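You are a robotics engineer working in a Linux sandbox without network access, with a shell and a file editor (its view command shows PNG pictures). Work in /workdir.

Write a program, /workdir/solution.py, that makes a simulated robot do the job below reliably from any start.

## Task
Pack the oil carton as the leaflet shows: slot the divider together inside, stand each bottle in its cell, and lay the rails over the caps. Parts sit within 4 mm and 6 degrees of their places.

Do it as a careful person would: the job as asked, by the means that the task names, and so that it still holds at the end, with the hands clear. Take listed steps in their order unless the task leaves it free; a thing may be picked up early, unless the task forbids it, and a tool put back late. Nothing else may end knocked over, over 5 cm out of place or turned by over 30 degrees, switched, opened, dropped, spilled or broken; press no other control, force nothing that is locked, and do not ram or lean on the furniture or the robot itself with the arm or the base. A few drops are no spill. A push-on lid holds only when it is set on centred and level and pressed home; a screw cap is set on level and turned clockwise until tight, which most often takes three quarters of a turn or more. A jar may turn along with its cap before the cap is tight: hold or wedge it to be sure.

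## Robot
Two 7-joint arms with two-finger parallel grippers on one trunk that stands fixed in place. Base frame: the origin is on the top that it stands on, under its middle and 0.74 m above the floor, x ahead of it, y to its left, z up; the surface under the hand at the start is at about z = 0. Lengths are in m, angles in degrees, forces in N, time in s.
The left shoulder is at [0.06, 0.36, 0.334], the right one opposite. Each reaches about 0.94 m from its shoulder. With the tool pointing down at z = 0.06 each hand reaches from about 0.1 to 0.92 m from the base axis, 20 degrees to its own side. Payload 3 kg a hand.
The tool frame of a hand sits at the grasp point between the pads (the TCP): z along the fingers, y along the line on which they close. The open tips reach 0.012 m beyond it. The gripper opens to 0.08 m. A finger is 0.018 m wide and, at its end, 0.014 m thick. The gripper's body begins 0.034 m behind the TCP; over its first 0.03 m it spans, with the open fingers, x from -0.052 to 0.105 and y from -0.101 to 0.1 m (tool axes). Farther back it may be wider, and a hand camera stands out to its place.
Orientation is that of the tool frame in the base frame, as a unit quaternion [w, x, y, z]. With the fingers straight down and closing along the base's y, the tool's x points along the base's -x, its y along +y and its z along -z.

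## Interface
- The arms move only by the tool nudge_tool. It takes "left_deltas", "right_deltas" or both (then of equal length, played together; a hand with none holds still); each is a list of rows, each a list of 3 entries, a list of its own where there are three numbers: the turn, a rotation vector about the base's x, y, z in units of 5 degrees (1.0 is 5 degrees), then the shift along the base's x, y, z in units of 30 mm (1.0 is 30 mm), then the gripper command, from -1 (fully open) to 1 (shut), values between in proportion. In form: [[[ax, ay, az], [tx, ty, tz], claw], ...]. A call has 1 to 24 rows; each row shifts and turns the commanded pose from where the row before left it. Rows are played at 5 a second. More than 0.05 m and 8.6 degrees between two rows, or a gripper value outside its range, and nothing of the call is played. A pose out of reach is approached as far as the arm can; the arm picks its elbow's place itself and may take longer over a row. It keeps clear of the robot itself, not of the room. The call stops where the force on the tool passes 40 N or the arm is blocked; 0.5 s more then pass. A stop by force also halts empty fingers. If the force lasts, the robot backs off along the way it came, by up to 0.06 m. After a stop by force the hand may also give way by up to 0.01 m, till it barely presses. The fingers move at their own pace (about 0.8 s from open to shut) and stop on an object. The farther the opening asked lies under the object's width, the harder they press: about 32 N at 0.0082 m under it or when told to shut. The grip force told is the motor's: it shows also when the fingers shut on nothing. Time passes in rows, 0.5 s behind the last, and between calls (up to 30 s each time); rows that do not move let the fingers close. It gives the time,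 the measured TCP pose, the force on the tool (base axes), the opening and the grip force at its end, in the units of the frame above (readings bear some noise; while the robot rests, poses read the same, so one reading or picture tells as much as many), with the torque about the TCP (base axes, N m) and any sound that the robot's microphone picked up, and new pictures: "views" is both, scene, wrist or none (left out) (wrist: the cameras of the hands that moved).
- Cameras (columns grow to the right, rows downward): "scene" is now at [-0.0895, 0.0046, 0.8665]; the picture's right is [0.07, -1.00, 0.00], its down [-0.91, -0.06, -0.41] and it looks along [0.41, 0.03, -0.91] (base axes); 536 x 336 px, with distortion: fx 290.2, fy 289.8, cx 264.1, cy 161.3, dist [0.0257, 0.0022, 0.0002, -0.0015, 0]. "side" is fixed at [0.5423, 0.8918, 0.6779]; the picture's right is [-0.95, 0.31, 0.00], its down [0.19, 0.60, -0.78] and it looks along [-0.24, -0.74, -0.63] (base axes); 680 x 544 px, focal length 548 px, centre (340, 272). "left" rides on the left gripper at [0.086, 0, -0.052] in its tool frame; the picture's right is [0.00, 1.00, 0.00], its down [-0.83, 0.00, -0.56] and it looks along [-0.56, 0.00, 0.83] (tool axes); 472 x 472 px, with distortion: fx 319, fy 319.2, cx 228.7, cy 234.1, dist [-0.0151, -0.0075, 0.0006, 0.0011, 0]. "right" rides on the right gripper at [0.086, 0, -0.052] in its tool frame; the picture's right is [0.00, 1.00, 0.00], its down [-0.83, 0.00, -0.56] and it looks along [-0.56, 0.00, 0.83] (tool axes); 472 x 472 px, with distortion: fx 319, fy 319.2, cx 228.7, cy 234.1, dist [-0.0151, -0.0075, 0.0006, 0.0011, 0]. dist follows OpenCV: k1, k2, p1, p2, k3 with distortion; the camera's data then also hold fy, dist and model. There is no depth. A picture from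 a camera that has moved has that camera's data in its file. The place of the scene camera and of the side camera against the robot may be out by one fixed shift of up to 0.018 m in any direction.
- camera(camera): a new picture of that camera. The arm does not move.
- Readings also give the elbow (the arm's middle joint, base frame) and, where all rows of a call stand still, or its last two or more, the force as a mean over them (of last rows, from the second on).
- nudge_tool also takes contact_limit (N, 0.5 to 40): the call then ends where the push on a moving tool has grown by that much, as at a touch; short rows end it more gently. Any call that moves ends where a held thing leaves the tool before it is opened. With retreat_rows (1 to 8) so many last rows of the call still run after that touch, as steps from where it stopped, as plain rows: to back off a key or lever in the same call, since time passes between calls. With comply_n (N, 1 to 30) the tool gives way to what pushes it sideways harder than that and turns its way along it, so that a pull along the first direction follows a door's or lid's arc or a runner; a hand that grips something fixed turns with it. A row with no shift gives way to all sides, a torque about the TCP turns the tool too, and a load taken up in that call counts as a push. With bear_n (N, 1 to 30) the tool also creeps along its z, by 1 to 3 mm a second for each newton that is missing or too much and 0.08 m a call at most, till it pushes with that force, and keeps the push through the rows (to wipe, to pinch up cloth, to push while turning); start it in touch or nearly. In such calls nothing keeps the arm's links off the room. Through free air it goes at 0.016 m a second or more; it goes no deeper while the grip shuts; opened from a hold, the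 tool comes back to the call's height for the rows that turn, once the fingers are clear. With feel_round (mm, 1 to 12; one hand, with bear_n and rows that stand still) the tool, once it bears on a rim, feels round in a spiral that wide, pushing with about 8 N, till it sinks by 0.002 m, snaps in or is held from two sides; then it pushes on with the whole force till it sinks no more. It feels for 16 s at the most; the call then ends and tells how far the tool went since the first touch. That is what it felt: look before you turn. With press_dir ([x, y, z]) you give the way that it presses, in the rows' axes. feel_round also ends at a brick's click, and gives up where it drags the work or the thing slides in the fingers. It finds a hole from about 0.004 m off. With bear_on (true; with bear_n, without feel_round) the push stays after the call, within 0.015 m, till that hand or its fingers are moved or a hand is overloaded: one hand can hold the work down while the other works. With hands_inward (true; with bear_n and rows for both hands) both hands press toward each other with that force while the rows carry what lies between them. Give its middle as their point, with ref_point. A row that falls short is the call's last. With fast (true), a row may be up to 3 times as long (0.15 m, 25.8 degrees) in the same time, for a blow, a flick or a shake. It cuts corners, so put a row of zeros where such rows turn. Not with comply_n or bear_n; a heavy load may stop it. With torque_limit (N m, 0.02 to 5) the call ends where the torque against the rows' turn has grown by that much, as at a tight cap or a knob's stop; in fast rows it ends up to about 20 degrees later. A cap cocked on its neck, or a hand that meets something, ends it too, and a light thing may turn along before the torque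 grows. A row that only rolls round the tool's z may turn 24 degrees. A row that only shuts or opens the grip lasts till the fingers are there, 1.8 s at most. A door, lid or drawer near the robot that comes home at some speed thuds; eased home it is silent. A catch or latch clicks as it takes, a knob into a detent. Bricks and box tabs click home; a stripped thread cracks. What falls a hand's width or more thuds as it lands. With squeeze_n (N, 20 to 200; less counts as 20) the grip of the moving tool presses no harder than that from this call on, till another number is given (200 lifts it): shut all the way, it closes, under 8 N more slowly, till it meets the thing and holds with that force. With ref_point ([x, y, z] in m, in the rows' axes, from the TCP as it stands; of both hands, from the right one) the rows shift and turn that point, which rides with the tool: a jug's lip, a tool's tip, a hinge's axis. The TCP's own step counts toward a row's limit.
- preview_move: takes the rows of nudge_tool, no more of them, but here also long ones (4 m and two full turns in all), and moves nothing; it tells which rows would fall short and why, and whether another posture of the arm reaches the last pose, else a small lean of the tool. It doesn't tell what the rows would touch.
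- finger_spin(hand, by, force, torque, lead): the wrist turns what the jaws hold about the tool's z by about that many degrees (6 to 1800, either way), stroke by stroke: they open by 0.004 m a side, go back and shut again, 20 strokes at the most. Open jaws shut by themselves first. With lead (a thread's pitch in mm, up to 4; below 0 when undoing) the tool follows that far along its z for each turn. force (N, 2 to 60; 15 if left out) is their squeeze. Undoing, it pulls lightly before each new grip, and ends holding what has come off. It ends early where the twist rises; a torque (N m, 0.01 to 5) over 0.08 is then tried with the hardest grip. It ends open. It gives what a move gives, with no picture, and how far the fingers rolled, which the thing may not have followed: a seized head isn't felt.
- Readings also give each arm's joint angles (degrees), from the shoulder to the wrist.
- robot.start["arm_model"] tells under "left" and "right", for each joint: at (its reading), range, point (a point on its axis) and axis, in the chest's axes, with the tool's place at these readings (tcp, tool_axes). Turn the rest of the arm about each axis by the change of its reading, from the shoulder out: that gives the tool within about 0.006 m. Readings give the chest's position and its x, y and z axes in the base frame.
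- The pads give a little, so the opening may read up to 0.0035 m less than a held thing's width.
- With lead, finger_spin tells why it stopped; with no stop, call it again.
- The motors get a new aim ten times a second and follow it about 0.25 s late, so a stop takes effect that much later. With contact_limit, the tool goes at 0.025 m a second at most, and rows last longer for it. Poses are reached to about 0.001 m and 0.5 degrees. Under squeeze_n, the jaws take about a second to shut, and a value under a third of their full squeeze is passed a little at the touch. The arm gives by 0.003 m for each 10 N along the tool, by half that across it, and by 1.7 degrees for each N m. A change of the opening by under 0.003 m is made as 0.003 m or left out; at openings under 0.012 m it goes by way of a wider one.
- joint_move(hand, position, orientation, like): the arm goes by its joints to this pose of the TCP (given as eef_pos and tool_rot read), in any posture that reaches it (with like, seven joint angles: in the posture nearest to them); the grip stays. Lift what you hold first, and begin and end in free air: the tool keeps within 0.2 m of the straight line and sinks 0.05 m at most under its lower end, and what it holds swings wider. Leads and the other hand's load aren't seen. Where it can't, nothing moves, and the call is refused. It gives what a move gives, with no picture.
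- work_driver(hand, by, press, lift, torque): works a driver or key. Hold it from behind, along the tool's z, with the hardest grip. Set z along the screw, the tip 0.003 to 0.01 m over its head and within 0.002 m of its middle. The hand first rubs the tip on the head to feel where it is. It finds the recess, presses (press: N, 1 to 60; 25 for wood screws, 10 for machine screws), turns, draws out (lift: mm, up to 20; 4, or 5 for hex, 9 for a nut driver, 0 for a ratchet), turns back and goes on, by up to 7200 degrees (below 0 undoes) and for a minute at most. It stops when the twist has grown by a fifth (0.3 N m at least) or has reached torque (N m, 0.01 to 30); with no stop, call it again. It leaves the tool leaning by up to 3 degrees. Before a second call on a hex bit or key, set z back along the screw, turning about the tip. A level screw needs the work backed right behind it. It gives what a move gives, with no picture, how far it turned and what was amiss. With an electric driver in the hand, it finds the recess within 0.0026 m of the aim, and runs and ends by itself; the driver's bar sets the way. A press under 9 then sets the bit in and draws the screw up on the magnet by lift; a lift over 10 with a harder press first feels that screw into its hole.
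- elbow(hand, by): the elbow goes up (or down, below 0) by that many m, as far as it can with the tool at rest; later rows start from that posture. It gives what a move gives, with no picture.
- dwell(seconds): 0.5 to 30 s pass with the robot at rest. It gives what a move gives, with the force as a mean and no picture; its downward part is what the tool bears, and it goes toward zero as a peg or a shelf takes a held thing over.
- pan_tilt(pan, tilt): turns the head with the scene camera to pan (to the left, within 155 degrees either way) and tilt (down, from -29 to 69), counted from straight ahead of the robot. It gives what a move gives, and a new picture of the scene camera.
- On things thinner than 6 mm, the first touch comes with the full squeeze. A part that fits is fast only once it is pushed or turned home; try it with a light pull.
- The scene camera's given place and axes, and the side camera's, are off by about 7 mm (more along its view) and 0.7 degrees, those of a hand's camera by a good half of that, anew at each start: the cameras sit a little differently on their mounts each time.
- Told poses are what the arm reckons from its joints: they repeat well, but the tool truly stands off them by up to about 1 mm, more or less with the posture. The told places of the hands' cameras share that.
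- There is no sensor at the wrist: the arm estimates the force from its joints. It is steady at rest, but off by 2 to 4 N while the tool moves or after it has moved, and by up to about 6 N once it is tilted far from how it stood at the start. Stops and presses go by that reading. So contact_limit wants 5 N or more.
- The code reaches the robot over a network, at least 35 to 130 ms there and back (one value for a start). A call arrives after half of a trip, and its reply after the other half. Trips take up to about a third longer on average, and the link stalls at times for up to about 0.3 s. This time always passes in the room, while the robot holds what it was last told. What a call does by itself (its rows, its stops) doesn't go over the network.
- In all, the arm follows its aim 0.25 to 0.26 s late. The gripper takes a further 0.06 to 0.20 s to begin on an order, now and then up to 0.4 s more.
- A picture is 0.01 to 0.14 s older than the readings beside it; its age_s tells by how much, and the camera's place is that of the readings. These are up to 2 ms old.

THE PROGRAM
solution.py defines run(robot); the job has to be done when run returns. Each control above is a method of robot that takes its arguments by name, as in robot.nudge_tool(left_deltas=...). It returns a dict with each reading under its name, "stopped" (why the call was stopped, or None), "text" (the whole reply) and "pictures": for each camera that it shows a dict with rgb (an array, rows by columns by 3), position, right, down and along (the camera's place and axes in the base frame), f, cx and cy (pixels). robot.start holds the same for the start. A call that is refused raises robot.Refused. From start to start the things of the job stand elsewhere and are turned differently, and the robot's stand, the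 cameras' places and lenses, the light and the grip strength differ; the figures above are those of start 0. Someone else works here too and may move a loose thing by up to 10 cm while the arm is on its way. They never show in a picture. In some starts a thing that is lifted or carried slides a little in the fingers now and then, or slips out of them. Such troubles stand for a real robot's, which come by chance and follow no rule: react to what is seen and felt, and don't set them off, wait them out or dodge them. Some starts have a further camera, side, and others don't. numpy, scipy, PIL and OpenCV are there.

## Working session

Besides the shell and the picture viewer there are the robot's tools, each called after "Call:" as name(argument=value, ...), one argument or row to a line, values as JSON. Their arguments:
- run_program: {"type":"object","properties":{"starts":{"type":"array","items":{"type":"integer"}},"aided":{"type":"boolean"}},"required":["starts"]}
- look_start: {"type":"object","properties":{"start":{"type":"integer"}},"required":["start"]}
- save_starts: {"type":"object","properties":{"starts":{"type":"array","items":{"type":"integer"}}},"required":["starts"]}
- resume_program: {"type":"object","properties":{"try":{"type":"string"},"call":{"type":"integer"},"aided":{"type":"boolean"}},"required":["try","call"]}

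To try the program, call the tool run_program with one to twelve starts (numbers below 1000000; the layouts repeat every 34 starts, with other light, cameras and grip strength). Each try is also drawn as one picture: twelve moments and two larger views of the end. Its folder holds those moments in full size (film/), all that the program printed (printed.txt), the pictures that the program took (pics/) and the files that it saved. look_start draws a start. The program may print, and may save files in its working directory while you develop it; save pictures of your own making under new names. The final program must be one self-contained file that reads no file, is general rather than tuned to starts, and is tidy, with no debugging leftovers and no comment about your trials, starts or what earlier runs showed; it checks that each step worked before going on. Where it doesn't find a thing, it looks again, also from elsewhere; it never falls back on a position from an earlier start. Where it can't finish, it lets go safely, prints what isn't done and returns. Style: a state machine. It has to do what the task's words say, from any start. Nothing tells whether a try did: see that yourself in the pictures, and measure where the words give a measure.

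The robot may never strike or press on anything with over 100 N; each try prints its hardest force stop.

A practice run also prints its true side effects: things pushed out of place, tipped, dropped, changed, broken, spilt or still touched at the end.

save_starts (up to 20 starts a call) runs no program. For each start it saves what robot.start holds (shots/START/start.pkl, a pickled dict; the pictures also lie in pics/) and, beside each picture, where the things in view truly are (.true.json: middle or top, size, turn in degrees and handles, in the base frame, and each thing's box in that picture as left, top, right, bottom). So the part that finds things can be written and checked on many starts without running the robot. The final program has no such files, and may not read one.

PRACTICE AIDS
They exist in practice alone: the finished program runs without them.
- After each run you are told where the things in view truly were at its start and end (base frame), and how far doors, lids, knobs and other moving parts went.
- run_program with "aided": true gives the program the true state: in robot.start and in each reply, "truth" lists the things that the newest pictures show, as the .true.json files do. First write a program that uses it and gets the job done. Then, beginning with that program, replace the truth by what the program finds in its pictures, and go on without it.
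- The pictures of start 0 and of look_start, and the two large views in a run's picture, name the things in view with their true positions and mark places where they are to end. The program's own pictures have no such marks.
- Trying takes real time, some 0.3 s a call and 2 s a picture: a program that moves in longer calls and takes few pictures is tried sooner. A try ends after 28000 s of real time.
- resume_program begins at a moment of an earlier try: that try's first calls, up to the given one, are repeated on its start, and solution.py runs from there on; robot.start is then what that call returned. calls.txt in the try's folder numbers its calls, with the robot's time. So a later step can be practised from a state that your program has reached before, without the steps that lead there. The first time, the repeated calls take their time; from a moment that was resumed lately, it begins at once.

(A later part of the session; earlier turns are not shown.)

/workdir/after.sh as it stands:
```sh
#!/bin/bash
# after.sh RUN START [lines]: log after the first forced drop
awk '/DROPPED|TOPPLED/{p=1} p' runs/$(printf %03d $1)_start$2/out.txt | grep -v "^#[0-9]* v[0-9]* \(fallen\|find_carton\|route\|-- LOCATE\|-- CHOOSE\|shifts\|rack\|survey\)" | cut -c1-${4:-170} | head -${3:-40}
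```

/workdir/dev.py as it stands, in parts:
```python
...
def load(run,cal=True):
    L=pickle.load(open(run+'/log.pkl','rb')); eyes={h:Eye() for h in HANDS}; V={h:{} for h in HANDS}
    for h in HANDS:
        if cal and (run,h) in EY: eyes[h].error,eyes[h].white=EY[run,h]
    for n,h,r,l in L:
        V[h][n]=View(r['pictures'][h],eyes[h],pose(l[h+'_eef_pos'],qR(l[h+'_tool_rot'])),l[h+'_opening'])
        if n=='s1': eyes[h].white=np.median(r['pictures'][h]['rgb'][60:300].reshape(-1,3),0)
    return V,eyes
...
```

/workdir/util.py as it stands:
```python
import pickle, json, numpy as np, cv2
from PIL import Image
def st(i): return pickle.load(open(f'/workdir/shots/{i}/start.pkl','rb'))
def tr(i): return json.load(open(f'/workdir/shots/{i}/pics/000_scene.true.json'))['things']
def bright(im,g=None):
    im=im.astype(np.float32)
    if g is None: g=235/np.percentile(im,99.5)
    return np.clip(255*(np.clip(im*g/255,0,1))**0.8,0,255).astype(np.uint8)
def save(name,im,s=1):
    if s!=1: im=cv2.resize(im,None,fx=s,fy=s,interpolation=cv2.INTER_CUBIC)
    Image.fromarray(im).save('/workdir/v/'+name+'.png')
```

Call:
run_program(
  starts=[49,42,57],
  aided=true,
)

```text
start 49: the program ran to its end; ended at 222 s after 124 calls; force stops 0; side effects: none; picture: runs/028_start49/film.png
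truly, at the start (base frame, m): oil carton middle [0.252, 0.118, 0.038], turned -87.0 degrees; short strip middle [0.328, 0.263, 0.039], turned -180.0 degrees; short strip middle [0.328, 0.298, 0.039], turned -180.0 degrees; short strip middle [0.328, 0.333, 0.039], turned -180.0 degrees; long strip middle [0.328, 0.368, 0.039], turned -180.0 degrees; long strip middle [0.328, 0.403, 0.039], turned -180.0 degrees; blue oil bottle middle [0.172, -0.076, 0.048], turned 68.0 degrees; green oil bottle middle [0.33, -0.052, 0.048], turned 173.0 degrees; green oil bottle middle [0.436, -0.019, 0.048], turned 2.0 degrees; blue oil bottle middle [0.407, 0.109, 0.048], turned -117.0 degrees; orange oil bottle middle [0.092, -0.23, 0.048], turned -66.0 degrees; orange oil bottle middle [0.081, 0.047, 0.048], turned -86.0 degrees; orange oil bottle middle [0.11, 0.158, 0.048], turned 147.0 degrees; orange oil bottle middle [0.248, -0.232, 0.048], turned 33.0 degrees; blue oil bottle middle [0.394, -0.194, 0.048], turned 167.0 degrees; green oil bottle middle [0.147, -0.148, 0.048], turned -94.0 degrees
truly, at the end (base frame, m): oil carton middle [0.252, 0.119, 0.038], turned -87.0 degrees; short strip middle [0.328, 0.263, 0.039], turned -180.0 degrees; short strip middle [0.328, 0.298, 0.039], turned -180.0 degrees; short strip middle [0.328, 0.333, 0.039], turned -180.0 degrees; long strip middle [0.302, -0.099, 0.002], turned -27.0 degrees; long strip middle [0.277, 0.121, 0.037], turned 93.0 degrees; blue oil bottle middle [0.172, -0.076, 0.048], turned 68.0 degrees; green oil bottle middle [0.327, -0.054, 0.048], turned 173.0 degrees; green oil bottle middle [0.436, -0.019, 0.048], turned 2.0 degrees; blue oil bottle middle [0.407, 0.109, 0.048], turned -117.0 degrees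; orange oil bottle middle [0.092, -0.23, 0.048], turned -66.0 degrees; orange oil bottle middle [0.081, 0.047, 0.048], turned -86.0 degrees; orange oil bottle middle [0.11, 0.158, 0.048], turned 147.0 degrees; orange oil bottle middle [0.248, -0.232, 0.048], turned 33.0 degrees; blue oil bottle middle [0.394, -0.194, 0.048], turned 167.0 degrees; green oil bottle middle [0.147, -0.148, 0.048], turned -94.0 degrees
Not packed: long, short, short, short, blue, blue, blue, blue, green, green, green, green, orange, orange, orange, orange, rail, rail, rail

start 42: the program ran to its end; ended at 455 s after 262 calls; force stops 0; side effects: none; picture: runs/028_start42/film.png
truly, at the start (base frame, m): oil carton middle [0.314, 0.02, 0.038], turned -90.0 degrees; short strip middle [0.297, 0.163, 0.039], turned 180.0 degrees; short strip middle [0.298, 0.198, 0.039], turned 180.0 degrees; short strip middle [0.298, 0.233, 0.039], turned 180.0 degrees; long strip middle [0.298, 0.268, 0.039], turned 180.0 degrees; long strip middle [0.298, 0.303, 0.039], turned 180.0 degrees; blue oil bottle middle [0.44, 0.059, 0.048], turned -42.0 degrees; green oil bottle middle [0.193, 0.002, 0.048], turned 111.0 degrees; green oil bottle middle [0.245, -0.44, 0.048], turned -117.0 degrees; blue oil bottle middle [0.278, -0.229, 0.048], turned 94.0 degrees; orange oil bottle middle [0.15, -0.168, 0.048], turned 169.0 degrees; orange oil bottle middle [0.135, -0.074, 0.048], turned 110.0 degrees; orange oil bottle middle [0.238, -0.15, 0.048], turned -57.0 degrees; orange oil bottle middle [0.556, -0.287, 0.048], turned 49.0 degrees; blue oil bottle middle [0.361, -0.293, 0.048], turned 78.0 degrees; green oil bottle middle [0.34, -0.137, 0.048], turned -157.0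 degrees
truly, at the end (base frame, m): oil carton middle [0.314, 0.019, 0.038], turned -90.0 degrees; short strip middle [0.297, 0.162, 0.039], turned 180.0 degrees; short strip middle [0.314, 0.06, 0.068], turned -179.0 degrees; short strip middle [0.298, 0.232, 0.039], turned 180.0 degrees; long strip middle [0.338, 0.019, 0.037], turned 90.0 degrees; long strip middle [0.289, 0.02, 0.037], turned -90.0 degrees; blue oil bottle middle [0.44, 0.059, 0.048], turned -42.0 degrees; green oil bottle middle [0.193, 0.002, 0.048], turned 111.0 degrees; green oil bottle middle [0.245, -0.44, 0.048], turned -117.0 degrees; blue oil bottle middle [0.278, -0.229, 0.048], turned 94.0 degrees; orange oil bottle middle [0.15, -0.168, 0.048], turned 169.0 degrees; orange oil bottle middle [0.135, -0.074, 0.048], turned 110.0 degrees; orange oil bottle middle [0.238, -0.15, 0.048], turned -57.0 degrees; orange oil bottle middle [0.556, -0.287, 0.048], turned 49.0 degrees; blue oil bottle middle [0.361, -0.293, 0.048], turned 78.0 degrees; green oil bottle middle [0.34, -0.137, 0.048], turned -157.0 degrees
Not packed: short, short, short, blue, blue, blue, blue, green, green, green, green, orange, orange, orange, orange, rail, rail, rail

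start 57: the program ran to its end; ended at 849 s after 415 calls; force stops 0; side effects: none; picture: runs/028_start57/film.png
truly, at the start (base frame, m): oil carton middle [0.304, 0.022, 0.038], turned -87.0 degrees; short strip middle [0.341, 0.184, 0.039], turned 169.0 degrees; short strip middle [0.348, 0.218, 0.039], turned 169.0 degrees; short strip middle [0.354, 0.252, 0.039], turned 169.0 degrees; long strip middle [0.361, 0.287, 0.039], turned 169.0 degrees; long strip middle [0.368, 0.321, 0.039], turned 169.0 degrees; blue oil bottle middle [0.452, 0.107, 0.048], turned 14.0 degrees; green oil bottle middle [0.18, 0.084, 0.048], turned 92.0 degrees; green oil bottle middle [0.073, -0.169, 0.048], turned -77.0 degrees; blue oil bottle middle [0.137, -0.074, 0.048], turned 82.0 degrees; orange oil bottle middle [0.208, -0.276, 0.048], turned 17.0 degrees; orange oil bottle middle [0.34, -0.16, 0.048], turned 134.0 degrees; orange oil bottle middle [0.433, -0.126, 0.048], turned 61.0 degrees; orange oil bottle middle [0.308, -0.272, 0.048], turned -78.0 degrees; blue oil bottle middle [0.404, -0.278, 0.048], turned 102.0 degrees; green oil bottle middle [0.65, -0.246, 0.048], turned 31.0 degrees
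truly, at the end (base frame, m): oil carton middle [0.303, 0.024, 0.038], turned -87.0 degrees; short strip middle [0.334, 0.157, 0.049], turned 175.0 degrees; short strip middle [0.303, 0.024, 0.037], turned -177.0 degrees; short strip middle [0.305, -0.025, 0.037], turned -177.0 degrees; long strip middle [0.328, 0.025, 0.037], turned 93.0 degrees; long strip middle [0.279, 0.022, 0.037], turned 93.0 degrees; blue oil bottle middle [0.551, 0.4, 0.048], turned 74.0 degrees; green oil bottle middle [0.424, -0.351, 0.048], turned 61.0 degrees; green oil bottle middle [0.073, -0.169, 0.048], turned -77.0 degrees; blue oil bottle middle [0.137, -0.074, 0.048], turned 82.0 degrees; orange oil bottle middle [0.208, -0.276, 0.048], turned 17.0 degrees; orange oil bottle middle [0.34, -0.16, 0.048], turned 134.0 degrees; orange oil bottle middle [0.433, -0.126, 0.048], turned 61.0 degrees; orange oil bottle middle [0.308, -0.272, 0.048], turned -78.0 degrees; blue oil bottle middle [0.404, -0.278, 0.048], turned 102.0 degrees; green oil bottle middle [0.65, -0.246, 0.048], turned 31.0 degrees
Not packed: short, blue, blue, blue, blue, green, green, green, green, orange, orange, orange, orange, rail, rail, rail
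```

```bash
cd /workdir && for s in 49 42 57; do echo == $s; ./after.sh 28 $s 36 200; tail -1 runs/028_start$s/out.txt; done
```

```text
== 49
#60 v18 DROPPED 1 0.75 [234.5 134.6 176.5]
#60 v18 -- LOST
#60 v18 LOST long [234.5 134.6 176.5] 0.0118
#64 v20 -- SURVEY
#80 v27 -- SEARCH
#82 v28 overlook [-0.24 -0.28  0.05] 0.81 0.53
#82 v28 sight long -0.09 [-0.1  -0.66 29.79] [-0.   1.5 -0. ]
#82 v28 -- RUMMAGE
#92 v33 stray 5 0.48 (array([231.96, 163.47,  75.09]), array([-0.87, -0.5 ,  0.01]))
#92 v33 plan long left 5.0 ACROSS hold 39 [258.89 178.82] [ 41. -10.  12. 157.   0.  50.  -9.] slot
#95 v34 plate [0.39] 0.4282
#97 v35 plate [0.35] 0.3783
#99 v35 sunk 8.9885
#100 v35 grip [-3.08  0.25  8.46] 0.0612
#102 v36 -- HAND_OVER
#102 v36 meeting 5.2 [  59.   -3.   18.  134.  -36.   69. -118.] [ 30.  12.   9. 107.  17. 120.  88.] 12
#107 v37 offered 0.38 [-1.74  2.73  0.5 ] [ 0.   -0.   -0.66]
#110 v37 grip [ 0.87 -0.2  -0.18] 0.0027
#115 v38 NOTE nudge_tool {'left hand out of reach, approached as far as the arm can': 'row 2 (row 2: the arm would meet the other arm; short by 0.024 m and 0.0 degrees)'}
#116 v38 NOTE nudge_tool {'left hand out of reach, approached as far as the arm can': 'row 1 (row 1: the arm would meet the other arm; short by 0.012 m and 0.0 degrees)'}
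#117 v38 NOTE nudge_tool {'left hand out of reach, approached as far as the arm can': 'row 1 (row 1: the arm would meet the other arm; short by 0.013 m and 0.0 degrees)'}
#117 v38 -- PUT_BACK
#117 v38 -- PUT_BACK
#117 v38 -- FINISH
#118 v38 NOTE nudge_tool {'stopped': "stopped in row 17 (right hand): the force on the tool changed by as much as was asked; the commanded pose now lies on the row's line, as far along as the tool got
#124 v38 END cpu 49 MB 327 time [222.4]
#124 v38 END cpu 49 MB 327 time [222.4]
== 42
#82 v24 DROPPED 2 0.68 [313.6  19.4 170.6]
#82 v24 -- LOST
#82 v24 LOST short [313.6  19.4 170.6] 0.0125
#86 v26 -- SURVEY
#101 v33 -- SEARCH
#103 v34 overlook [ 0.48 -0.2   0.17] 0.94 0.88
#103 v34 sight short -0.05 [ 14.62   3.81 -10.25] [  0.  -17.2  -0. ]
#103 v34 sight short 0.04 [-13.83   1.92  32.3 ] [ 0.  13.7 -0. ]
#103 v34 sight short 0.76 [-3.9  -4.07 29.25] [-0.   4.1 -0. ]
#103 v34 BADLY SEATED
#103 v34 plan short left 2.2 PROPER hold 0 [317.66  72.02] [ 37.  -8.  10. 153.  14.  44.  36.] slot
#106 v35 sight short 0.45 [ -6.98  -1.23 -12.69] [-0.    0.55 -0.  ]
#107 v35 -- SURVEY
#123 v42 -- SEARCH
#125 v43 overlook [0.66 0.26 0.08] 0.92 0.81
#125 v43 sight short -0.01 [-5.47  3.5  16.24] [ 0.   5.9 -0. ]
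#125 v43 sight short -0.03 [ 0.35  0.   17.38] [-0.  -0.1 -0. ]
#125 v43 sight short 0.78 [-3.34 -4.24 28.34] [-0.   3.6 -0. ]
#125 v43 BADLY SEATED
#125 v43 plan short left 2.2 PROPER hold 0 [317.22  72.27] [ 37.  -8.  10. 153.  14.  44.  36.] slot
#128 v44 sight short 0.48 [-1.18 -0.39  2.45] [ 0.   -5.35  0.  ]
#129 v44 -- SURVEY
#145 v51 -- SEARCH
#147 v52 overlook [0.42 0.4  0.01] 0.8 0.56
#147 v52 sight short 0.11 [13.76  4.03 -1.31] [ -0.  -16.9  -0. ]
#147 v52 sight short -0.04 [ 0.56  3.33 17.25] [-0.   0.1 -0. ]
#147 v52 sight short 0.77 [-3.77 -4.11 28.36] [-0.    3.95  0.  ]
#147 v52 BADLY SEATED
#147 v52 plan short left 2.2 PROPER hold 0 [317.52  72.19] [ 37.  -8.  10. 153.  14.  44.  36.] slot
#150 v53 sight short 0.41 [ 4.83 -0.66  9.3 ] [ 0.   -7.55  0.  ]
#151 v53 -- SURVEY
#167 v60 -- SEARCH
#169 v61 overlook [0.48 0.14 0.1 ] 0.92 0.81
#169 v61 sight short -0.04 [-16.29  -2.63  36.26] [-0.  17.2 -0. ]
#169 v61 sight short 0.04 [21.17  1.92 65.41] [ -0.  -15.5  -0. ]
#169 v61 sight short 0.76 [-3.74 -4.2  28.3 ] [-0.    3.85  0.  ]
#262 v98 END cpu 124 MB 327 time [455.1]
== 57
#123 v36 DROPPED 4 0.05 [302.3  73.  170.7]
#123 v36 -- LOST
#123 v36 LOST short [302.3  73.  170.7] 0.0125
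#127 v38 -- SURVEY
#141 v44 -- SEARCH
#143 v45 overlook [-0.44 -0.19 -0.11] 0.97 0.86
#143 v45 sight short -0.03 [-14.94   2.8   51.35] [-0. 16. -0.]
#143 v45 -- RUMMAGE
#153 v50 stray 5 0.35 (array([333.46, 158.94,  50.16]), array([-0.05, -0.59,  0.81]))
#153 v50 plan blue left 4.2 PROPER hold 1 [451.95 107.93] [  25.   -3.    8.  143.    1.   40. -103.] [0.55 0.4 ]
#156 v51 sight blue 0.88 [-0.33 -0.6   0.  ] [0. 0. 0.]
#158 v52 sight blue 1.0 [-0.02 -0.36  0.  ] [0. 0. 0.]
#161 v52 grip [-0.69 -0.45 -0.4 ] 0.0216
#166 v53 -- SET_DOWN
#167 v54 held 1.0 [0. 0. 0.] [0. 0. 0.] 21.6
#172 v54 plan blue left 4.0 PROPER hold 1 [444.24  38.91] [ 31.   3.   9. 136.  -1.  41. -95.] [0.52 0.3 ]
#176 v55 sight blue 0.96 [-1.15 -0.41  0.  ] [0. 0. 0.]
#178 v56 sight blue 1.0 [ 0.61 -0.31  0.  ] [0. 0. 0.]
#181 v56 grip [ 0.29  0.   -0.2 ] 0.0216
#186 v57 -- SET_DOWN
#187 v58 held 1.0 [0. 0. 0.] [0. 0. 0.] 21.6
#192 v58 plan green right 4.7 PROPER hold 0 [179.21  85.22] [ 56.  -0.  17. 138.   9.  50.  37.] [ 0.42 -0.35]
#197 v59 sight green 0.92 [ 0.46 -0.26  0.  ] [0. 0. 0.]
#199 v60 sight green 0.96 [ 0.26 -0.18  0.  ] [0. 0. 0.]
#202 v60 grip [-0.17 -0.61  0.48] 0.0216
#206 v61 -- SET_DOWN
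#207 v62 held 1.0 [0. 0. 0.] [0. 0. 0.] 21.6
#212 v62 plan rail left 7.6 PROPER hold 25 [297.52 411.28] [ -3. -22.  -2. 165. -13.  63. -14.] [0.4  0.45]
#216 v63 sight rail 1.0 [0.25 0.28 0.  ] [ 0.    0.   -0.23]
#218 v64 sight rail 1.0 [ 0.06 -0.    0.  ] [0.   0.   0.04]
#221 v64 grip [0.68 0.78 0.48] 0.03
#224 v66 held 0.96 [0. 0. 0.] [0. 0. 0.] 30.0
#226 v66 -- SET_DOWN
#227 v67 held 1.0 [0. 0. 0.] [0. 0. 0.] 30.0
#232 v67 NO PLAN short 1
#232 v67 -- SURVEY
#415 v151 END cpu 314 MB 328 time [848.6]
```

```bash
cd /workdir && cat src/d_arm.py src/e_plan.py && python show.py 28 49 36 37 38
```

```text
# ---------------------------------------------------------------- the arms

class Chain:
    """Kinematics of one arm, for many postures at once."""

    EASY = np.array([0, 0, 0, 120, 0, 70, -45.0])
    STIFFNESS = np.array([0.3, 0.3, 1.0, 0.0, 0.5, 0.2, 0.02]) / 60 ** 2

    def __init__(self, start, hand):
        model = start["arm_model"][hand]
        chest = pose(start["chest position"], np.array(start["chest axes"]).T)
        self.at = np.array(model["at"])
        self.low, self.high = np.array(model["range"]).T
        self.points = apply(chest, model["point"])
        self.axes = unit(np.array(model["axis"])) @ chest[:3, :3].T
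        self.tool = chest @ pose(model["tcp"], Rotation.from_matrix(np.array(model["tool_axes"]).T).as_matrix())
        self.shoulder = self.points[0]
        self.cross = np.cross(np.eye(3), self.axes[:, None])

    def forward(self, joints):
        """Tool poses, and a point on and the direction of every joint's axis."""
        angles = np.radians(np.atleast_2d(joints) - self.at)[..., None, None]
        turns = np.eye(3) + np.sin(angles) * self.cross + (1 - np.cos(angles)) * (self.cross @ self.cross)
        link = np.tile(np.eye(4), (len(turns), 1, 1))
        points, axes = np.zeros((2, len(turns), 7, 3))
        for i in range(7):
            points[:, i] = link[:, :3, :3] @ self.points[i] + link[:, :3, 3]
            axes[:, i] = link[:, :3, :3] @ self.axes[i]
            link[:, :3, :3] = link[:, :3, :3] @ turns[:, i]
            link[:, :3, 3] = points[:, i] - link[:, :3, :3] @ self.points[i]
        return link @ self.tool, points, axes

    def overrun(self, joints, margin):
        return np.maximum(0, joints - self.high + margin) - np.maximum(0, self.low + margin - joints)

    def strain(self, joints):
        """Cost of a posture: far from the easy one, or near the joints' limits."""
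        return (self.STIFFNESS * (joints - self.EASY) ** 2 + (self.overrun(joints, 15) / 10) ** 2).sum(-1)

    def solve(self, goals, seed=None, swing=0.0):
        """Postures for the goal poses, and whether they reach them. swing leans the elbow sideways."""
        wanted = self.EASY + (0, 0, swing, 0, 0, 0, 0)
        if seed is None:
            seed = np.tile(wanted, (len(goals), 1))
            wrist = goals[:, :3, 3] - 0.21 * goals[:, :3, 2] - self.shoulder
            bearing = -np.degrees(np.arctan2(wrist[:, 1], wrist[:, 0]))
            yaw = np.degrees(np.arctan2(-goals[:, 0, 1], goals[:, 1, 1]))
            seed[:, 0], seed[:, 6] = bearing - swing, wrap(yaw + bearing - wanted[6]) + wanted[6]
        joints, miss = np.array(seed, float), np.zeros(len(goals))
        busy = np.arange(len(goals))
        for _ in range(40):
            q = joints[busy]
            tools, points, axes = self.forward(q)
            twist = Rotation.from_matrix(goals[busy, :3, :3] @ tools[:, :3, :3].swapaxes(1, 2)).as_rotvec()
            error = np.c_[goals[busy, :3, 3] - tools[:, :3, 3], 0.3 * twist]
            slopes = np.radians(np.concatenate([np.cross(axes, tools[:, None, :3, 3] - points), 0.3 * axes], 2))
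            over = self.overrun(q, 12)
            weights = self.STIFFNESS + 0.02 * (over != 0) + 3e-4
            pull = 1e6 * slopes @ error[..., None] - (self.STIFFNESS * (q - wanted) + 0.02 * over)[..., None]
            step = np.linalg.solve(1e6 * slopes @ slopes.swapaxes(1, 2) + weights[..., None] * np.eye(7), pull)[..., 0]
            size = np.abs(step).max(1)
            joints[busy] += step * np.minimum(1, 15 / np.maximum(size, 1e-9))[:, None]
            miss[busy] = np.linalg.norm(error, axis=1)
            busy = busy[size > 0.1]
            if not len(busy):
                break
        return joints, (miss < 0.002) & ~self.overrun(joints, 2).any(1)

    def balls(self, joints):
        """Tool poses, and balls (centres, radii) that cover the shoulder and the links."""
        tools, points, axes = self.forward(joints)
        shoulder, elbow, wrist = points[:, 1], points[:, 3], points[:, 4]
        forearm = wrist + axes[:, 4] * ((elbow - wrist) * axes[:, 4]).sum(1, keepdims=True)
        balls = [(shoulder + k * axes[:, 1], 0.068) for k in (-0.06, 0.06)]
        balls += [(shoulder + k * (points[:, 2] - shoulder), 0.065) for k in (0.3, 0.55, 0.8)]
        balls += [(elbow + k * axes[:, 3], 0.068) for k in (-0.045, 0.045)]
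        balls += [(forearm + k * (wrist - forearm), 0.063) for k in (0.2, 0.4, 0.6, 0.8)]
        balls += [(wrist + k * axes[:, 5], 0.06) for k in (-0.06, 0.0, 0.06)]
        balls += [(tools[:, :3, 3] - k * tools[:, :3, 2], 0.05) for k in (0.15, 0.2, 0.25)]
        return tools, np.stack([centre for centre, _ in balls], 1), np.array([radius for _, radius in balls])


class Arm:
    """One arm with its gripper and camera."""

    def __init__(self, robot, name):
        self.robot, self.name = robot, name
        self.side = 1 if name == "left" else -1
        self.chain = Chain(robot.start, name)
        self.eye = Eye()
        self.camera_offsets = []
        self.barred, self.bumps = [], []
        self.parked = self.chain.solve(tool_pose((0.27, self.side * 0.64, 0.42), self.side * 20)[None])[0][0]
        self.claw = -1.0
        self.load = None
        self.read(robot.start)

    def read(self, reply):
        w, x, y, z = reply[f"{self.name}_tool_rot"]
        self.tool = pose(reply[f"{self.name}_eef_pos"], Rotation.from_quat([x, y, z, w]).as_matrix())
        self.joints = np.array(reply[f"{self.name}_joint angles"])
        self.opening = reply[f"{self.name}_opening"]
        self.stopped = reply.get("stopped")

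    def is_at(self, goal, within=0.004):
        return (np.linalg.norm(goal[:3, 3] - self.tool[:3, 3]) < within
                and np.linalg.norm(turn_vector(goal[:3, :3] @ self.tool[:3, :3].T)) < 2)

    def lost_load(self):
        return self.load is not None and not self.load.fits(self.opening)

    def load_hulls(self):
        return [] if self.load is None else [apply(self.tool, self.load.points())]

    def play(self, rows, **options):
        for first in range(0, len(rows), 24):
            self.read(self.robot.nudge_tool(**{f"{self.name}_deltas": rows[first:first + 24]}, **options))
            if self.stopped:
                break

    def rows(self, goals, step):
        rows = []
        for start, goal in zip((self.tool,) + goals, goals):
            shift, twist = goal[:3, 3] - start[:3, 3], turn_vector(goal[:3, :3] @ start[:3, :3].T)
            count = int(max(np.linalg.norm(shift) / step, np.linalg.norm(twist) / 6)) + 1
            rows += [[(twist / count / 5).tolist(), (shift / count / 0.03).tolist(), self.claw]] * count
        return rows

    def can_slide(self, goal):
        """Tells whether the arm can go straight to the goal; if not, its present posture is barred."""
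        reply = self.robot.preview_move(**{f"{self.name}_deltas": self.rows((goal,), 0.02)})
        if reply.get(f"{self.name} hand would fall short"):
            self.barred.append(self.joints)
            return False
        return True

    def slide(self, *goals, step=0.025, opening=None, **options):
        """Moves along straight lines through the goal poses; tells whether the last was reached."""
        if opening is not None:
            self.claw = 1 - 2 * opening / FULL_OPENING
        self.play(self.rows(goals, step), **options)
        return not self.stopped and self.is_at(goals[-1])

    def rise_to(self, z, opening=None):
        return self.slide(shifted(self.tool, max(0.0, z - self.tool[2, 3]) * UP), opening=opening)

    def grip(self, opening, **options):
        self.claw = 1 - 2 * opening / FULL_OPENING
        self.play([[[0.0] * 3, [0.0] * 3, self.claw]] * 2, **options)

    def swing(self, joints):
        """Goes by the joints to a posture; tells whether its pose was reached."""
        goal = self.chain.forward(joints)[0][0]
        x, y, z, w = Rotation.from_matrix(goal[:3, :3]).as_quat().tolist()
        try:
            self.read(self.robot.joint_move(hand=self.name, position=goal[:3, 3].tolist(),
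                                            orientation=[w, x, y, z], like=joints.tolist()))
        except self.robot.Refused:
            self.barred.append(joints)
            return False
        return self.is_at(goal, 0.008)

    def look(self):
        return logged(self, self._look())  #D
    def _look(self):  #D
        """A new picture. The camera's told pose is a second reading of the tool's; the two are averaged."""
        picture = self.robot.camera(camera=self.name)["pictures"][self.name]
        axes = Rotation.from_matrix(np.c_[picture["right"], picture["down"], picture["along"]]).as_matrix()
        told = pose(picture["position"], axes) @ inverse(camera_mount(np.zeros(6)))
        self.camera_offsets.append(told[:3, 3] - self.tool[:3, 3])
        shift = self.camera_offsets[-1] - np.mean(self.camera_offsets, axis=0)
        twist = turn_vector(told[:3, :3] @ self.tool[:3, :3].T)
        self.tool = pose(self.tool[:3, 3] + shift / 2, turn(twist / 2) @ self.tool[:3, :3])
        return View(picture, self.eye, self.tool, self.opening)


# ---------------------------------------------------------------- keeping clear

@dataclass
class Block:
    """A box about the origin of a frame, or a cylinder round its z if rounded."""
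    frame: np.ndarray
    size: tuple
    rounded: bool = False
    margin: float = 0.003

    def distance(self, points):
        x, y, z = np.abs(apply(inverse(self.frame), points)).T
        half = np.array(self.size) / 2
        gaps = np.stack([np.hypot(x, y) - half[0], z - half[2]] if self.rounded else [x - half[0], y - half[1], z - half[2]])
        return np.linalg.norm(np.maximum(gaps, 0), axis=0) + np.minimum(gaps.max(0), 0) - self.margin

    def depths(self, camera, rays):
        """How far the rays, given in the camera's axes, go until they meet the box; 2 m where they miss it."""
        local = inverse(self.frame) @ camera
        ends = [(side * np.array(self.size) / 2 - local[:3, 3]) / (rays @ local[:3, :3].T + 1e-9) for side in (-1, 1)]
        near, far = np.minimum(*ends).max(-1), np.maximum(*ends).min(-1)
        return np.where((0 < near) & (near < far), near, 2)

    def bounds(self):
        reach = np.abs(self.frame[:3, :3]) @ self.size / 2
        return self.frame[:3, 3] - reach, self.frame[:3, 3] + reach


def standing(frame, size, at=(0, 0, 0), **options):
    """A block that stands on the point at of a frame."""
    return Block(frame @ pose(np.add(at, (0, 0, size[2] / 2))), size, **options)


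def hand_points(opening):
    """Points on the gripper's body, camera and fingers, in the tool frame."""
    across = np.linspace(-0.1, 0.1, 15)
    return np.vstack([lattice((-0.021, 0, 0.021), across, (-0.034,)),
                      lattice((-0.023,), across, (-0.047, -0.06)),
                      lattice((-0.026, 0.026), across[::2], (-0.073, -0.105)),
                      lattice((-0.031, -0.042), (-0.018, -0.006, 0.006, 0.018), (-0.044,)),
                      lattice((-0.053,), (-0.018, -0.006, 0.006, 0.018), (-0.044, -0.056, -0.069, -0.082)),
                      lattice((0.04, 0.055, 0.07, 0.085, 0.1), (-0.019, 0, 0.019), (-0.044,)),
                      lattice((0.113,), (-0.019, 0, 0.019), (-0.06, -0.08)),
                      *(hull for side in (-1, 1) for hull in finger_hulls(opening, side))])


def hand_blocks(tool, margin):
    """Blocks that cover the gripper's body, its camera and its open fingers."""
    boxes = (((0, 0, -0.071), (0.052, 0.2, 0.074)), ((0.03, 0, -0.065), (0.166, 0.038, 0.042)),
             ((0, 0, -0.012), (0.026, 0.126, 0.045)))
    return [Block(tool @ pose(middle), size, margin=margin) for middle, size in boxes]


FIXED_BLOCKS = [
    Block(pose((0.3, 0, -0.05)), (1.4, 2.4, 0.1), margin=-0.004),
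    Block(pose((0.3, -0.96, 0.5)), (1.4, 0.2, 1.2)),
    Block(pose((-0.42, 0, 0.5)), (0.2, 2.4, 1.2)),
    standing(pose(), (0.1, 0.1, 0.05), rounded=True, margin=0.008),
    standing(pose((-0.018, 0, 0)), (0.165, 0.058, 0.083), margin=0.004),
    standing(pose((0, 0, 0.08), turn([0, -6.5, 0])), (0.036, 0.036, 0.85), rounded=True, margin=0.02),
] + [block for y in (-0.36, 0.36) for block in (
    standing(pose((0.06, y, 0)), (0.135, 0.135, 0.3), rounded=True, margin=0.012),
    standing(pose((0.02, y, 0)), (0.23, 0.19, 0.025), margin=0.005),
    standing(pose((0.02, y, 0)), (0.22, 0.15, 0.1), margin=0.005))]

ROOMY = 0.03


def is_like(joints, posture):
    return (np.abs(joints - posture) < (8, 8, 8, 8, 12, 12, 25)).all(1)


class Space:
    """Tells how much room one arm has among the blocks and beside the other arm.

    edges are sets of points on things so thin that they could pass between the hand's points.
    """

    def __init__(self, arm, other_chain, other_joints, blocks, edges=()):
        tools, centres, radii = other_chain.balls(other_joints)
        self.arm, self.blocks = arm, FIXED_BLOCKS + blocks + hand_blocks(tools[0], 0.008)
        self.other, self.edges = (centres[0], radii + 0.025), edges

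    def room(self, joints, carried):
        """Smallest gap in each posture, up to ROOMY, with the given points fixed to the tool."""
        tools, centres, radii = self.arm.chain.balls(joints)
        hand = carried @ tools[:, :3, :3].swapaxes(1, 2) + tools[:, None, :3, 3]
        points = np.concatenate([hand, centres[:, 5:]], 1)
        sizes = np.r_[np.zeros(len(carried)), radii[5:]]
        low, high = points - sizes[:, None] - 0.05, points + sizes[:, None] + 0.05
        lowest, highest = low.min(1), high.max(1)
        gaps = np.full(points.shape[:2], ROOMY)
        for block in self.blocks:
            first, last = block.bounds()
            rows = np.flatnonzero(((lowest < last) & (highest > first)).all(1))
            i, j = np.nonzero(((low[rows] < last) & (high[rows] > first)).all(2))
            gaps[rows[i], j] = np.minimum(gaps[rows[i], j], block.distance(points[rows[i], j]) - sizes[j])
        gaps = gaps.min(1)
        for centre, radius in zip(*self.other):
            rows = np.flatnonzero(((lowest < centre + radius) & (highest > centre - radius)).all(1))
            gaps[rows] = np.minimum(gaps[rows], (np.linalg.norm(points[rows] - centre, axis=2) - sizes).min(1) - radius)
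        for edge, block in itertools.product(self.edges, hand_blocks(pose(), 0)[:2]):
            in_tool = (edge - tools[:, None, :3, 3]) @ tools[:, :3, :3]
            gaps = np.minimum(gaps, block.distance(in_tool.reshape(-1, 3)).reshape(len(tools), -1).min(1))
        outer = np.r_[:len(carried), len(carried) + 6:len(sizes)]
        for k in (0, 1):
            own = np.linalg.norm(points[:, outer] - centres[:, k, None], axis=2) - sizes[outer] - radii[k]
            gaps = np.minimum(gaps, own.min(1))
        return gaps

    def is_clear(self, points):
        return all(block.distance(points.reshape(-1, 3)).min() > 0 for block in self.blocks)

    def cost(self, joints, carried):
        """Cost of postures; infinite where they would touch something or are like one that went wrong."""
        room = self.room(joints, carried)
        for posture in self.arm.barred + self.arm.bumps:
            room[is_like(joints, posture)] = 0
        return np.where(room > 0, self.arm.chain.strain(joints) + 3 * np.exp(-np.maximum(room, 0) / 0.005), np.inf)

    def rate(self, stops, carried, swings=(0.0,)):
        """Costs of going through rows of poses, and the postures at the last of them."""
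        best, postures = np.full(len(stops[0]), np.inf), np.zeros((len(stops[0]), 7))
        for swing in swings:
            total, joints = np.zeros(len(best)), None
            for goals, points in zip(stops, carried):
                alive = np.flatnonzero(np.isfinite(total))
                if not len(alive):
                    break
                solved, reached = self.arm.chain.solve(goals[alive], None if joints is None else joints[alive], swing)
                joints = np.zeros_like(postures)
                joints[alive] = solved
                total[alive[~reached]] = np.inf
                if reached.any():
                    total[alive[reached]] += self.cost(solved[reached], points)
            better = total < best
            best[better], postures[better] = total[better], joints[better]
        return best, postures

    def stations(self, goal, carried):
        """Postures with plenty of room, above and beside the present one, the goal and the middle between them."""
        seeds = np.repeat(np.linspace(self.arm.joints, goal, 3), 18, axis=0)
        tools = self.arm.chain.forward(seeds)[0]
        out = tools[:, :2, 3] - self.arm.chain.shoulder[:2]
        easy = self.arm.chain.shoulder[:2] + unit(out) * np.clip(np.linalg.norm(out, axis=1, keepdims=True), 0.36, 0.55)
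        easy[:, 0] = np.clip(easy[:, 0], 0.2, 0.48)
        tools[:, :2, 3] += np.tile([(0, 0), (0.12, 0), (-0.12, 0), (0, 0.12), (0, -0.12), (0, 0)], (9, 1))
        tools[5::6, :2, 3] = easy[5::6]
        tools[:, 2, 3] = np.maximum(tools[:, 2, 3] + 0.02, np.tile(np.repeat((0.0, 0.29, 0.39), 6), 3))
        joints, reached = self.arm.chain.solve(tools, seeds)
        return joints[reached & np.isfinite(self.cost(joints, carried)) & (self.room(joints, carried) > 0.012)]

    def leg_room(self, start, goal, carried):
        """Room along the straight way in joint space, less where joint_move would not take that way."""
        joints = np.linspace(start, goal, int(np.abs(goal - start).max() / 2.5) + 3)
        places = self.arm.chain.forward(joints)[0][:, :3, 3]
        way = unit(places[-1] - places[0])
        stray = np.linalg.norm(np.cross(places - places[0], way), axis=1).max()
        sink = places[[0, -1], 2].min() - places[:, 2].min()
        room = self.room(joints, carried)
        for posture in self.arm.bumps:
            room[is_like(joints, posture)] = 0
        steps = np.arange(len(joints))
        allowed = np.minimum(0.008, np.minimum(room[0] + 0.001 * (steps - 2), room[-1] + 0.001 * (steps[::-1] - 2)))
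        return min((room - allowed).min(), 0.18 - stray, 0.04 - sink)

    def route(self, goal, carried):
        """Postures to go through to the goal, or None where no way is clear."""
        if self.leg_room(self.arm.joints, goal, carried) >= 0:
            return [goal]
        nodes = np.vstack([self.arm.joints, goal, self.stations(goal, carried)])
        lengths = np.abs(nodes[:, None] - nodes).max(-1) + 25
        clear = set()
        for _ in range(250):
            distances, before = dijkstra(lengths, indices=1, return_predecessors=True)
            if np.isinf(distances[0]):
                break
            way = [0]
            while way[-1] != 1:
                way.append(before[way[-1]])
            for leg in zip(way, way[1:]):
                if leg not in clear and self.leg_room(*nodes[list(leg)], carried) < 0:
                    lengths[leg] = lengths[leg[::-1]] = np.inf
                    break
                clear.add(leg)
            else:
                return list(nodes[way[1:]])
        return None
```

View /workdir/runs/028_start49/film.png

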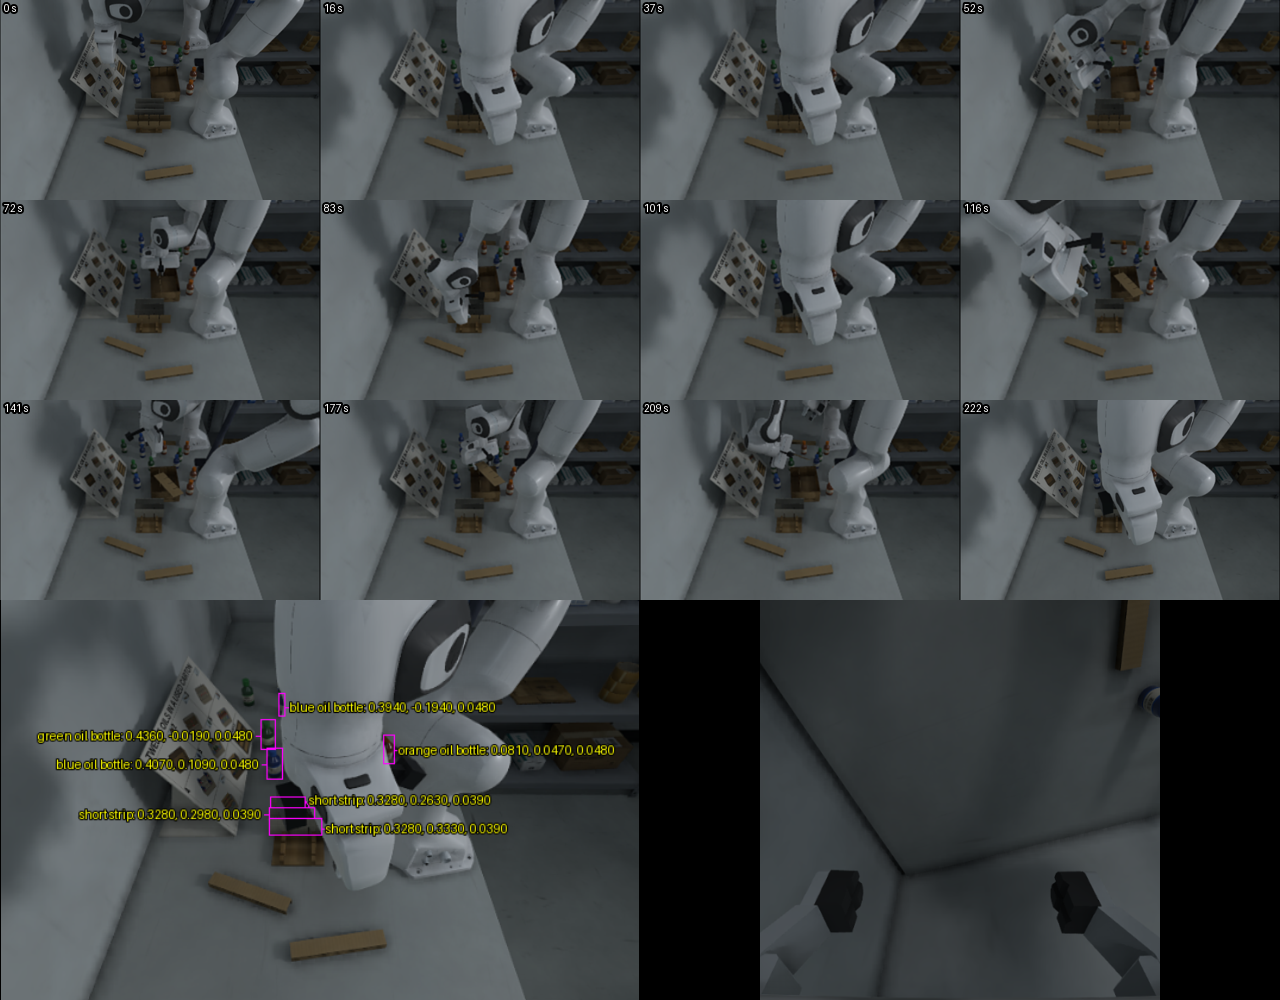

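```bash
cd /workdir && cat dev.py && cat > t.py <<'E'
import pickle, numpy as np
np.set_printoptions(precision=3, suppress=True, linewidth=200)
d=pickle.load(open('runs/028_start49/dev.pkl','rb'))
for n,name,k,r in d['log']:
    if 103<=n<=118 and name!='preview_move' and name!='camera':
        print(n,name,[ (a, len(b) if isinstance(b,list) else b) for a,b in k.items()][:2], np.array(r['left_eef_pos']), np.array(r['left_tool_rot']), np.round(r['left_joint angles']), '|', np.array(r['right_eef_pos']), np.array(r['right_tool_rot']), r['left_opening'], r['right_opening'])
E
python t.py
```

```text
import glob, sys, pickle, numpy as np, cv2
from util import st,tr,bright,save
np.set_printoptions(precision=2,suppress=True,linewidth=200)
exec(compile(''.join(open(f).read() for f in sorted(glob.glob('/workdir/src/*.py'))),'built','exec'))
open('/workdir/built','w').write(''.join(open(f).read() for f in sorted(glob.glob('/workdir/src/*.py'))))
def say(*a): pass
def keep(*a): pass
S=(35,37,38,40,43,45,46,58,62,63,66,67)
def qR(q): return Rotation.from_quat([q[1],q[2],q[3],q[0]]).as_matrix()
try: EY=pickle.load(open('/workdir/eyes.pkl','rb'))
except Exception: EY={}
def load(run,cal=True):
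    L=pickle.load(open(run+'/log.pkl','rb')); eyes={h:Eye() for h in HANDS}; V={h:{} for h in HANDS}
    for h in HANDS:
        if cal and (run,h) in EY: eyes[h].error,eyes[h].white=EY[run,h]
    for n,h,r,l in L:
        V[h][n]=View(r['pictures'][h],eyes[h],pose(l[h+'_eef_pos'],qR(l[h+'_tool_rot'])),l[h+'_opening'])
        if n=='s1': eyes[h].white=np.median(r['pictures'][h]['rgb'][60:300].reshape(-1,3),0)
    return V,eyes
def truth(s,name): return [np.r_[t['centre'][:2],t.get('yaw',0)] for t in tr(s%34) if name in t['name']]
def draw(view,pts,im=None,k=2,col=(255,0,0)):
    if im is None: im=cv2.resize(bright(view.raw),None,fx=k,fy=k,interpolation=cv2.INTER_CUBIC)
    for p in view.project(np.array(pts)): cv2.circle(im,tuple(np.int32(np.round((p+.5)*k-.5))),1,col,-1)
    return im
MM=np.array([1000,1000,1])
from PIL import Image
def run_of(n,s=None):
    return sorted(glob.glob('/workdir/runs/%03d_start%s'%(n,'*' if s is None else s)))[0]
def load2(n,s=None):
    run=run_of(n,s); D=pickle.load(open(run+'/dev.pkl','rb')); eyes={h:Eye(*D['eyes'][h]) for h in HANDS}
    files=sorted((f for f in glob.glob(run+'/pics/*.png') if '/000_' not in f and f.endswith(('left.png','right.png'))),key=lambda f:int(f.split('/')[-1].split('_')[0]))
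    files=files[len(files)-len(D['views']):]
    class Lazy:
        def __len__(_): return len(D['views'])
        def __getitem__(_,i):
            m=D['views'][i]; pic=dict(m['pic']); pic['rgb']=np.array(Image.open(files[i]).convert('RGB'))
            v=View(pic,eyes[m['hand']],m['tool'],m['opening']); v.m=m; return v
    return Lazy(),D
def tile(ims,n=3):
    ims=list(ims); h=max(i.shape[0] for i in ims); w=max(i.shape[1] for i in ims)
    ims=[np.pad(i,((0,h-i.shape[0]),(0,w-i.shape[1]),(0,0))) for i in ims]
    while len(ims)%n: ims.append(np.zeros_like(ims[0]))
    return np.vstack([np.hstack(ims[i:i+n]) for i in range(0,len(ims),n)])
def tlist(m,name=''):
    t=m['truth']; t=t['things'] if isinstance(t,dict) else t
    return [x for x in t or [] if name in x['name']]
def rim(spot,n=40,inset=0,z=None):
    c=np.array([(1,1),(-1,1),(-1,-1),(1,-1)])*(CARTON[:2]/2-inset); z=CARTON[2] if z is None else z
    return apply(spot_pose(spot),segments([((*a,z),(*b,z)) for a,b in zip(c,np.roll(c,-1,0))],0.012)[0])
103 joint_move [('hand', 'left'), ('position', 3)] [ 0.253 -0.048  0.263] [-0.258  0.904 -0.279  0.198] [  54.   -3.   24.  134.  -36.   70. -118.] | [ 0.271 -0.64   0.42 ] [0.    0.175 0.985 0.001] 0.0612 0.08
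104 joint_move [('hand', 'right'), ('position', 3)] [ 0.253 -0.048  0.263] [-0.256  0.903 -0.284  0.196] [  54.   -3.   24.  134.  -36.   69. -119.] | [ 0.325 -0.058  0.343] [-0.357  0.348  0.786 -0.365] 0.0612 0.08
106 nudge_tool [('right_deltas', 3)] [ 0.253 -0.048  0.263] [-0.256  0.903 -0.284  0.196] [  54.   -3.   24.  134.  -36.   69. -119.] | [ 0.338 -0.034  0.294] [-0.359  0.346  0.788 -0.361] 0.0612 0.04
108 nudge_tool [('right_deltas', 1)] [ 0.253 -0.048  0.263] [-0.256  0.903 -0.284  0.196] [  54.   -3.   24.  134.  -36.   69. -119.] | [ 0.335 -0.038  0.286] [-0.354  0.35   0.788 -0.362] 0.0612 0.022
109 nudge_tool [('right_deltas', 4), ('contact_limit', 10)] [ 0.253 -0.048  0.263] [-0.256  0.903 -0.284  0.196] [  54.   -3.   24.  134.  -36.   69. -119.] | [ 0.323 -0.056  0.272] [-0.356  0.353  0.787 -0.36 ] 0.0612 0.022
110 nudge_tool [('right_deltas', 2), ('squeeze_n', 200)] [ 0.253 -0.047  0.263] [-0.257  0.903 -0.283  0.196] [  54.   -3.   24.  134.  -36.   69. -119.] | [ 0.323 -0.055  0.272] [-0.357  0.351  0.786 -0.363] 0.0612 0.0027
112 nudge_tool [('left_deltas', 2)] [ 0.253 -0.048  0.263] [-0.257  0.903 -0.283  0.196] [  54.   -3.   24.  134.  -36.   69. -119.] | [ 0.323 -0.055  0.272] [-0.356  0.353  0.787 -0.36 ] 0.0762 0.0027
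113 nudge_tool [('left_deltas', 3)] [ 0.235 -0.077  0.312] [-0.257  0.903 -0.284  0.196] [  55.   -3.   26.  126.  -33.   77. -121.] | [ 0.323 -0.055  0.272] [-0.356  0.353  0.787 -0.361] 0.0762 0.0027
114 nudge_tool [('left_deltas', 2)] [ 0.235 -0.077  0.312] [-0.257  0.903 -0.284  0.196] [  55.   -3.   26.  126.  -33.   77. -121.] | [ 0.323 -0.055  0.272] [-0.356  0.353  0.787 -0.36 ] 0.08 0.0027
115 nudge_tool [('left_deltas', 2)] [ 0.235 -0.077  0.334] [-0.257  0.903 -0.283  0.196] [  55.   -4.   26.  124.  -32.   79. -123.] | [ 0.323 -0.055  0.272] [-0.356  0.352  0.787 -0.361] 0.08 0.0027
116 nudge_tool [('left_deltas', 2)] [ 0.235 -0.077  0.335] [-0.257  0.903 -0.283  0.196] [  55.   -4.   26.  124.  -32.   79. -123.] | [ 0.323 -0.055  0.272] [-0.356  0.353  0.787 -0.36 ] 0.08 0.0027
117 nudge_tool [('left_deltas', 2)] [ 0.235 -0.077  0.335] [-0.257  0.903 -0.284  0.196] [  55.   -4.   26.  124.  -32.   79. -123.] | [ 0.323 -0.055  0.272] [-0.356  0.353  0.787 -0.36 ] 0.08 0.0027
118 nudge_tool [('right_deltas', 24), ('contact_limit', 10)] [ 0.235 -0.077  0.335] [-0.257  0.903 -0.283  0.196] [  55.   -4.   26.  124.  -32.   79. -123.] | [ 0.323 -0.055  0.116] [-0.356  0.352  0.787 -0.361] 0.08 0.0027
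```

```bash
cd /workdir && cat ed.py && grep -n "\.route(\|stations(" src/*.py sim*.py t32.py | head -20; cat t32.py
```

```text
import os
def path(f): return next(p for p in ('/workdir/src/'+f,'/workdir/'+f) if os.path.exists(p))
def rep(f,a,b,n=1):
    f=path(f); s=open(f).read()
    assert s.count(a)>=1 and (n==0 or s.count(a)==n),(f,s.count(a),a[:60])
    open(f,'w').write(s.replace(a,b))
def between(f,a,b,new):
    f=path(f); s=open(f).read(); i=s.index(a); j=s.index(b,i+1) if b else len(s)
    open(f,'w').write(s[:i]+new+s[j:])
src/e_plan.py:141:    def stations(self, goal, carried):
src/e_plan.py:172:        nodes = np.vstack([self.arm.joints, goal, self.stations(goal, carried)])
src/g_crew.py:28:        way = self.space(arm).route(joints, self.carried(arm))
# planner check for a stray found in a run: python t32.py RUN START [n-th rummage]
from t26 import *
def stray_case(run,s,n=0):
    V,D=load2(run,s); I=[i for i,m in enumerate(D['views']) if m['state']=='RUMMAGE']
    groups=np.split(I,np.flatnonzero(np.diff(I)>1)+1); I=groups[n]; m=D['views'][I[0]]
    f=D['keep']['stray'][n]; ks=D['keep']['scene']
    k=[k for a,k in zip([None]+ks,ks) if a is not None and np.array_equal(a['rack'],k['rack']) and len(a['loose'])<=len(k['loose']) and all(np.allclose(x[1],y[1]) for x,y in zip(a['loose'],k['loose']))][n]
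    sc=Scene(); sc.carton,sc.rack,sc.leaflet,sc.wall=k['carton'],k['rack'],k['leaflet'],k['wall']; sc.loose=[Part(*p) for p in k['loose']]
    for sl,fl in zip(sc.slots,m['filled']): sl.filled=fl
    class R: start=st(s%34)
    arms=[Arm(R,h) for h in HANDS]
    for a in arms: a.joints=a.parked
    kind=sc.next_slot().kind; g=Part(kind,f,astray=True)
    return [V[i] for i in I],sc,g,arms,D['keep']['target'][n]
if __name__=='__main__':
    views,sc,g,arms,target=stray_case(*map(int,sys.argv[1:]))
    save('a',tile([cv2.resize(draw(v,plate(g.kind,g.frame),k=1) if g.frame is not None else bright(v.raw),(400,400),interpolation=cv2.INTER_AREA) for v in views[:3]],3))
    sc.loose.append(g); pl=Planner(arms,sc); seat=sc.frame_of(sc.next_slot())
    for how in (righting(g.kind),across(g.kind)):
      for arm in arms:
        P=pl.picks(arm,g,how); print(how.grip.name,arm.name,len(P),[(p.hold,round(float(p.cost),1)) for p in P[:8]])
        if how.grip is Grip.ACROSS:
            for p in P[:3]: print('  meet',(pl.meeting(Move(0,arm,g,how,p,seat),how.holds[p.hold].frame) or [None])[0])
    mv=pl.fetch(sc.next_slot(),[g]); print(mv and (mv.how.grip,mv.cost))
```

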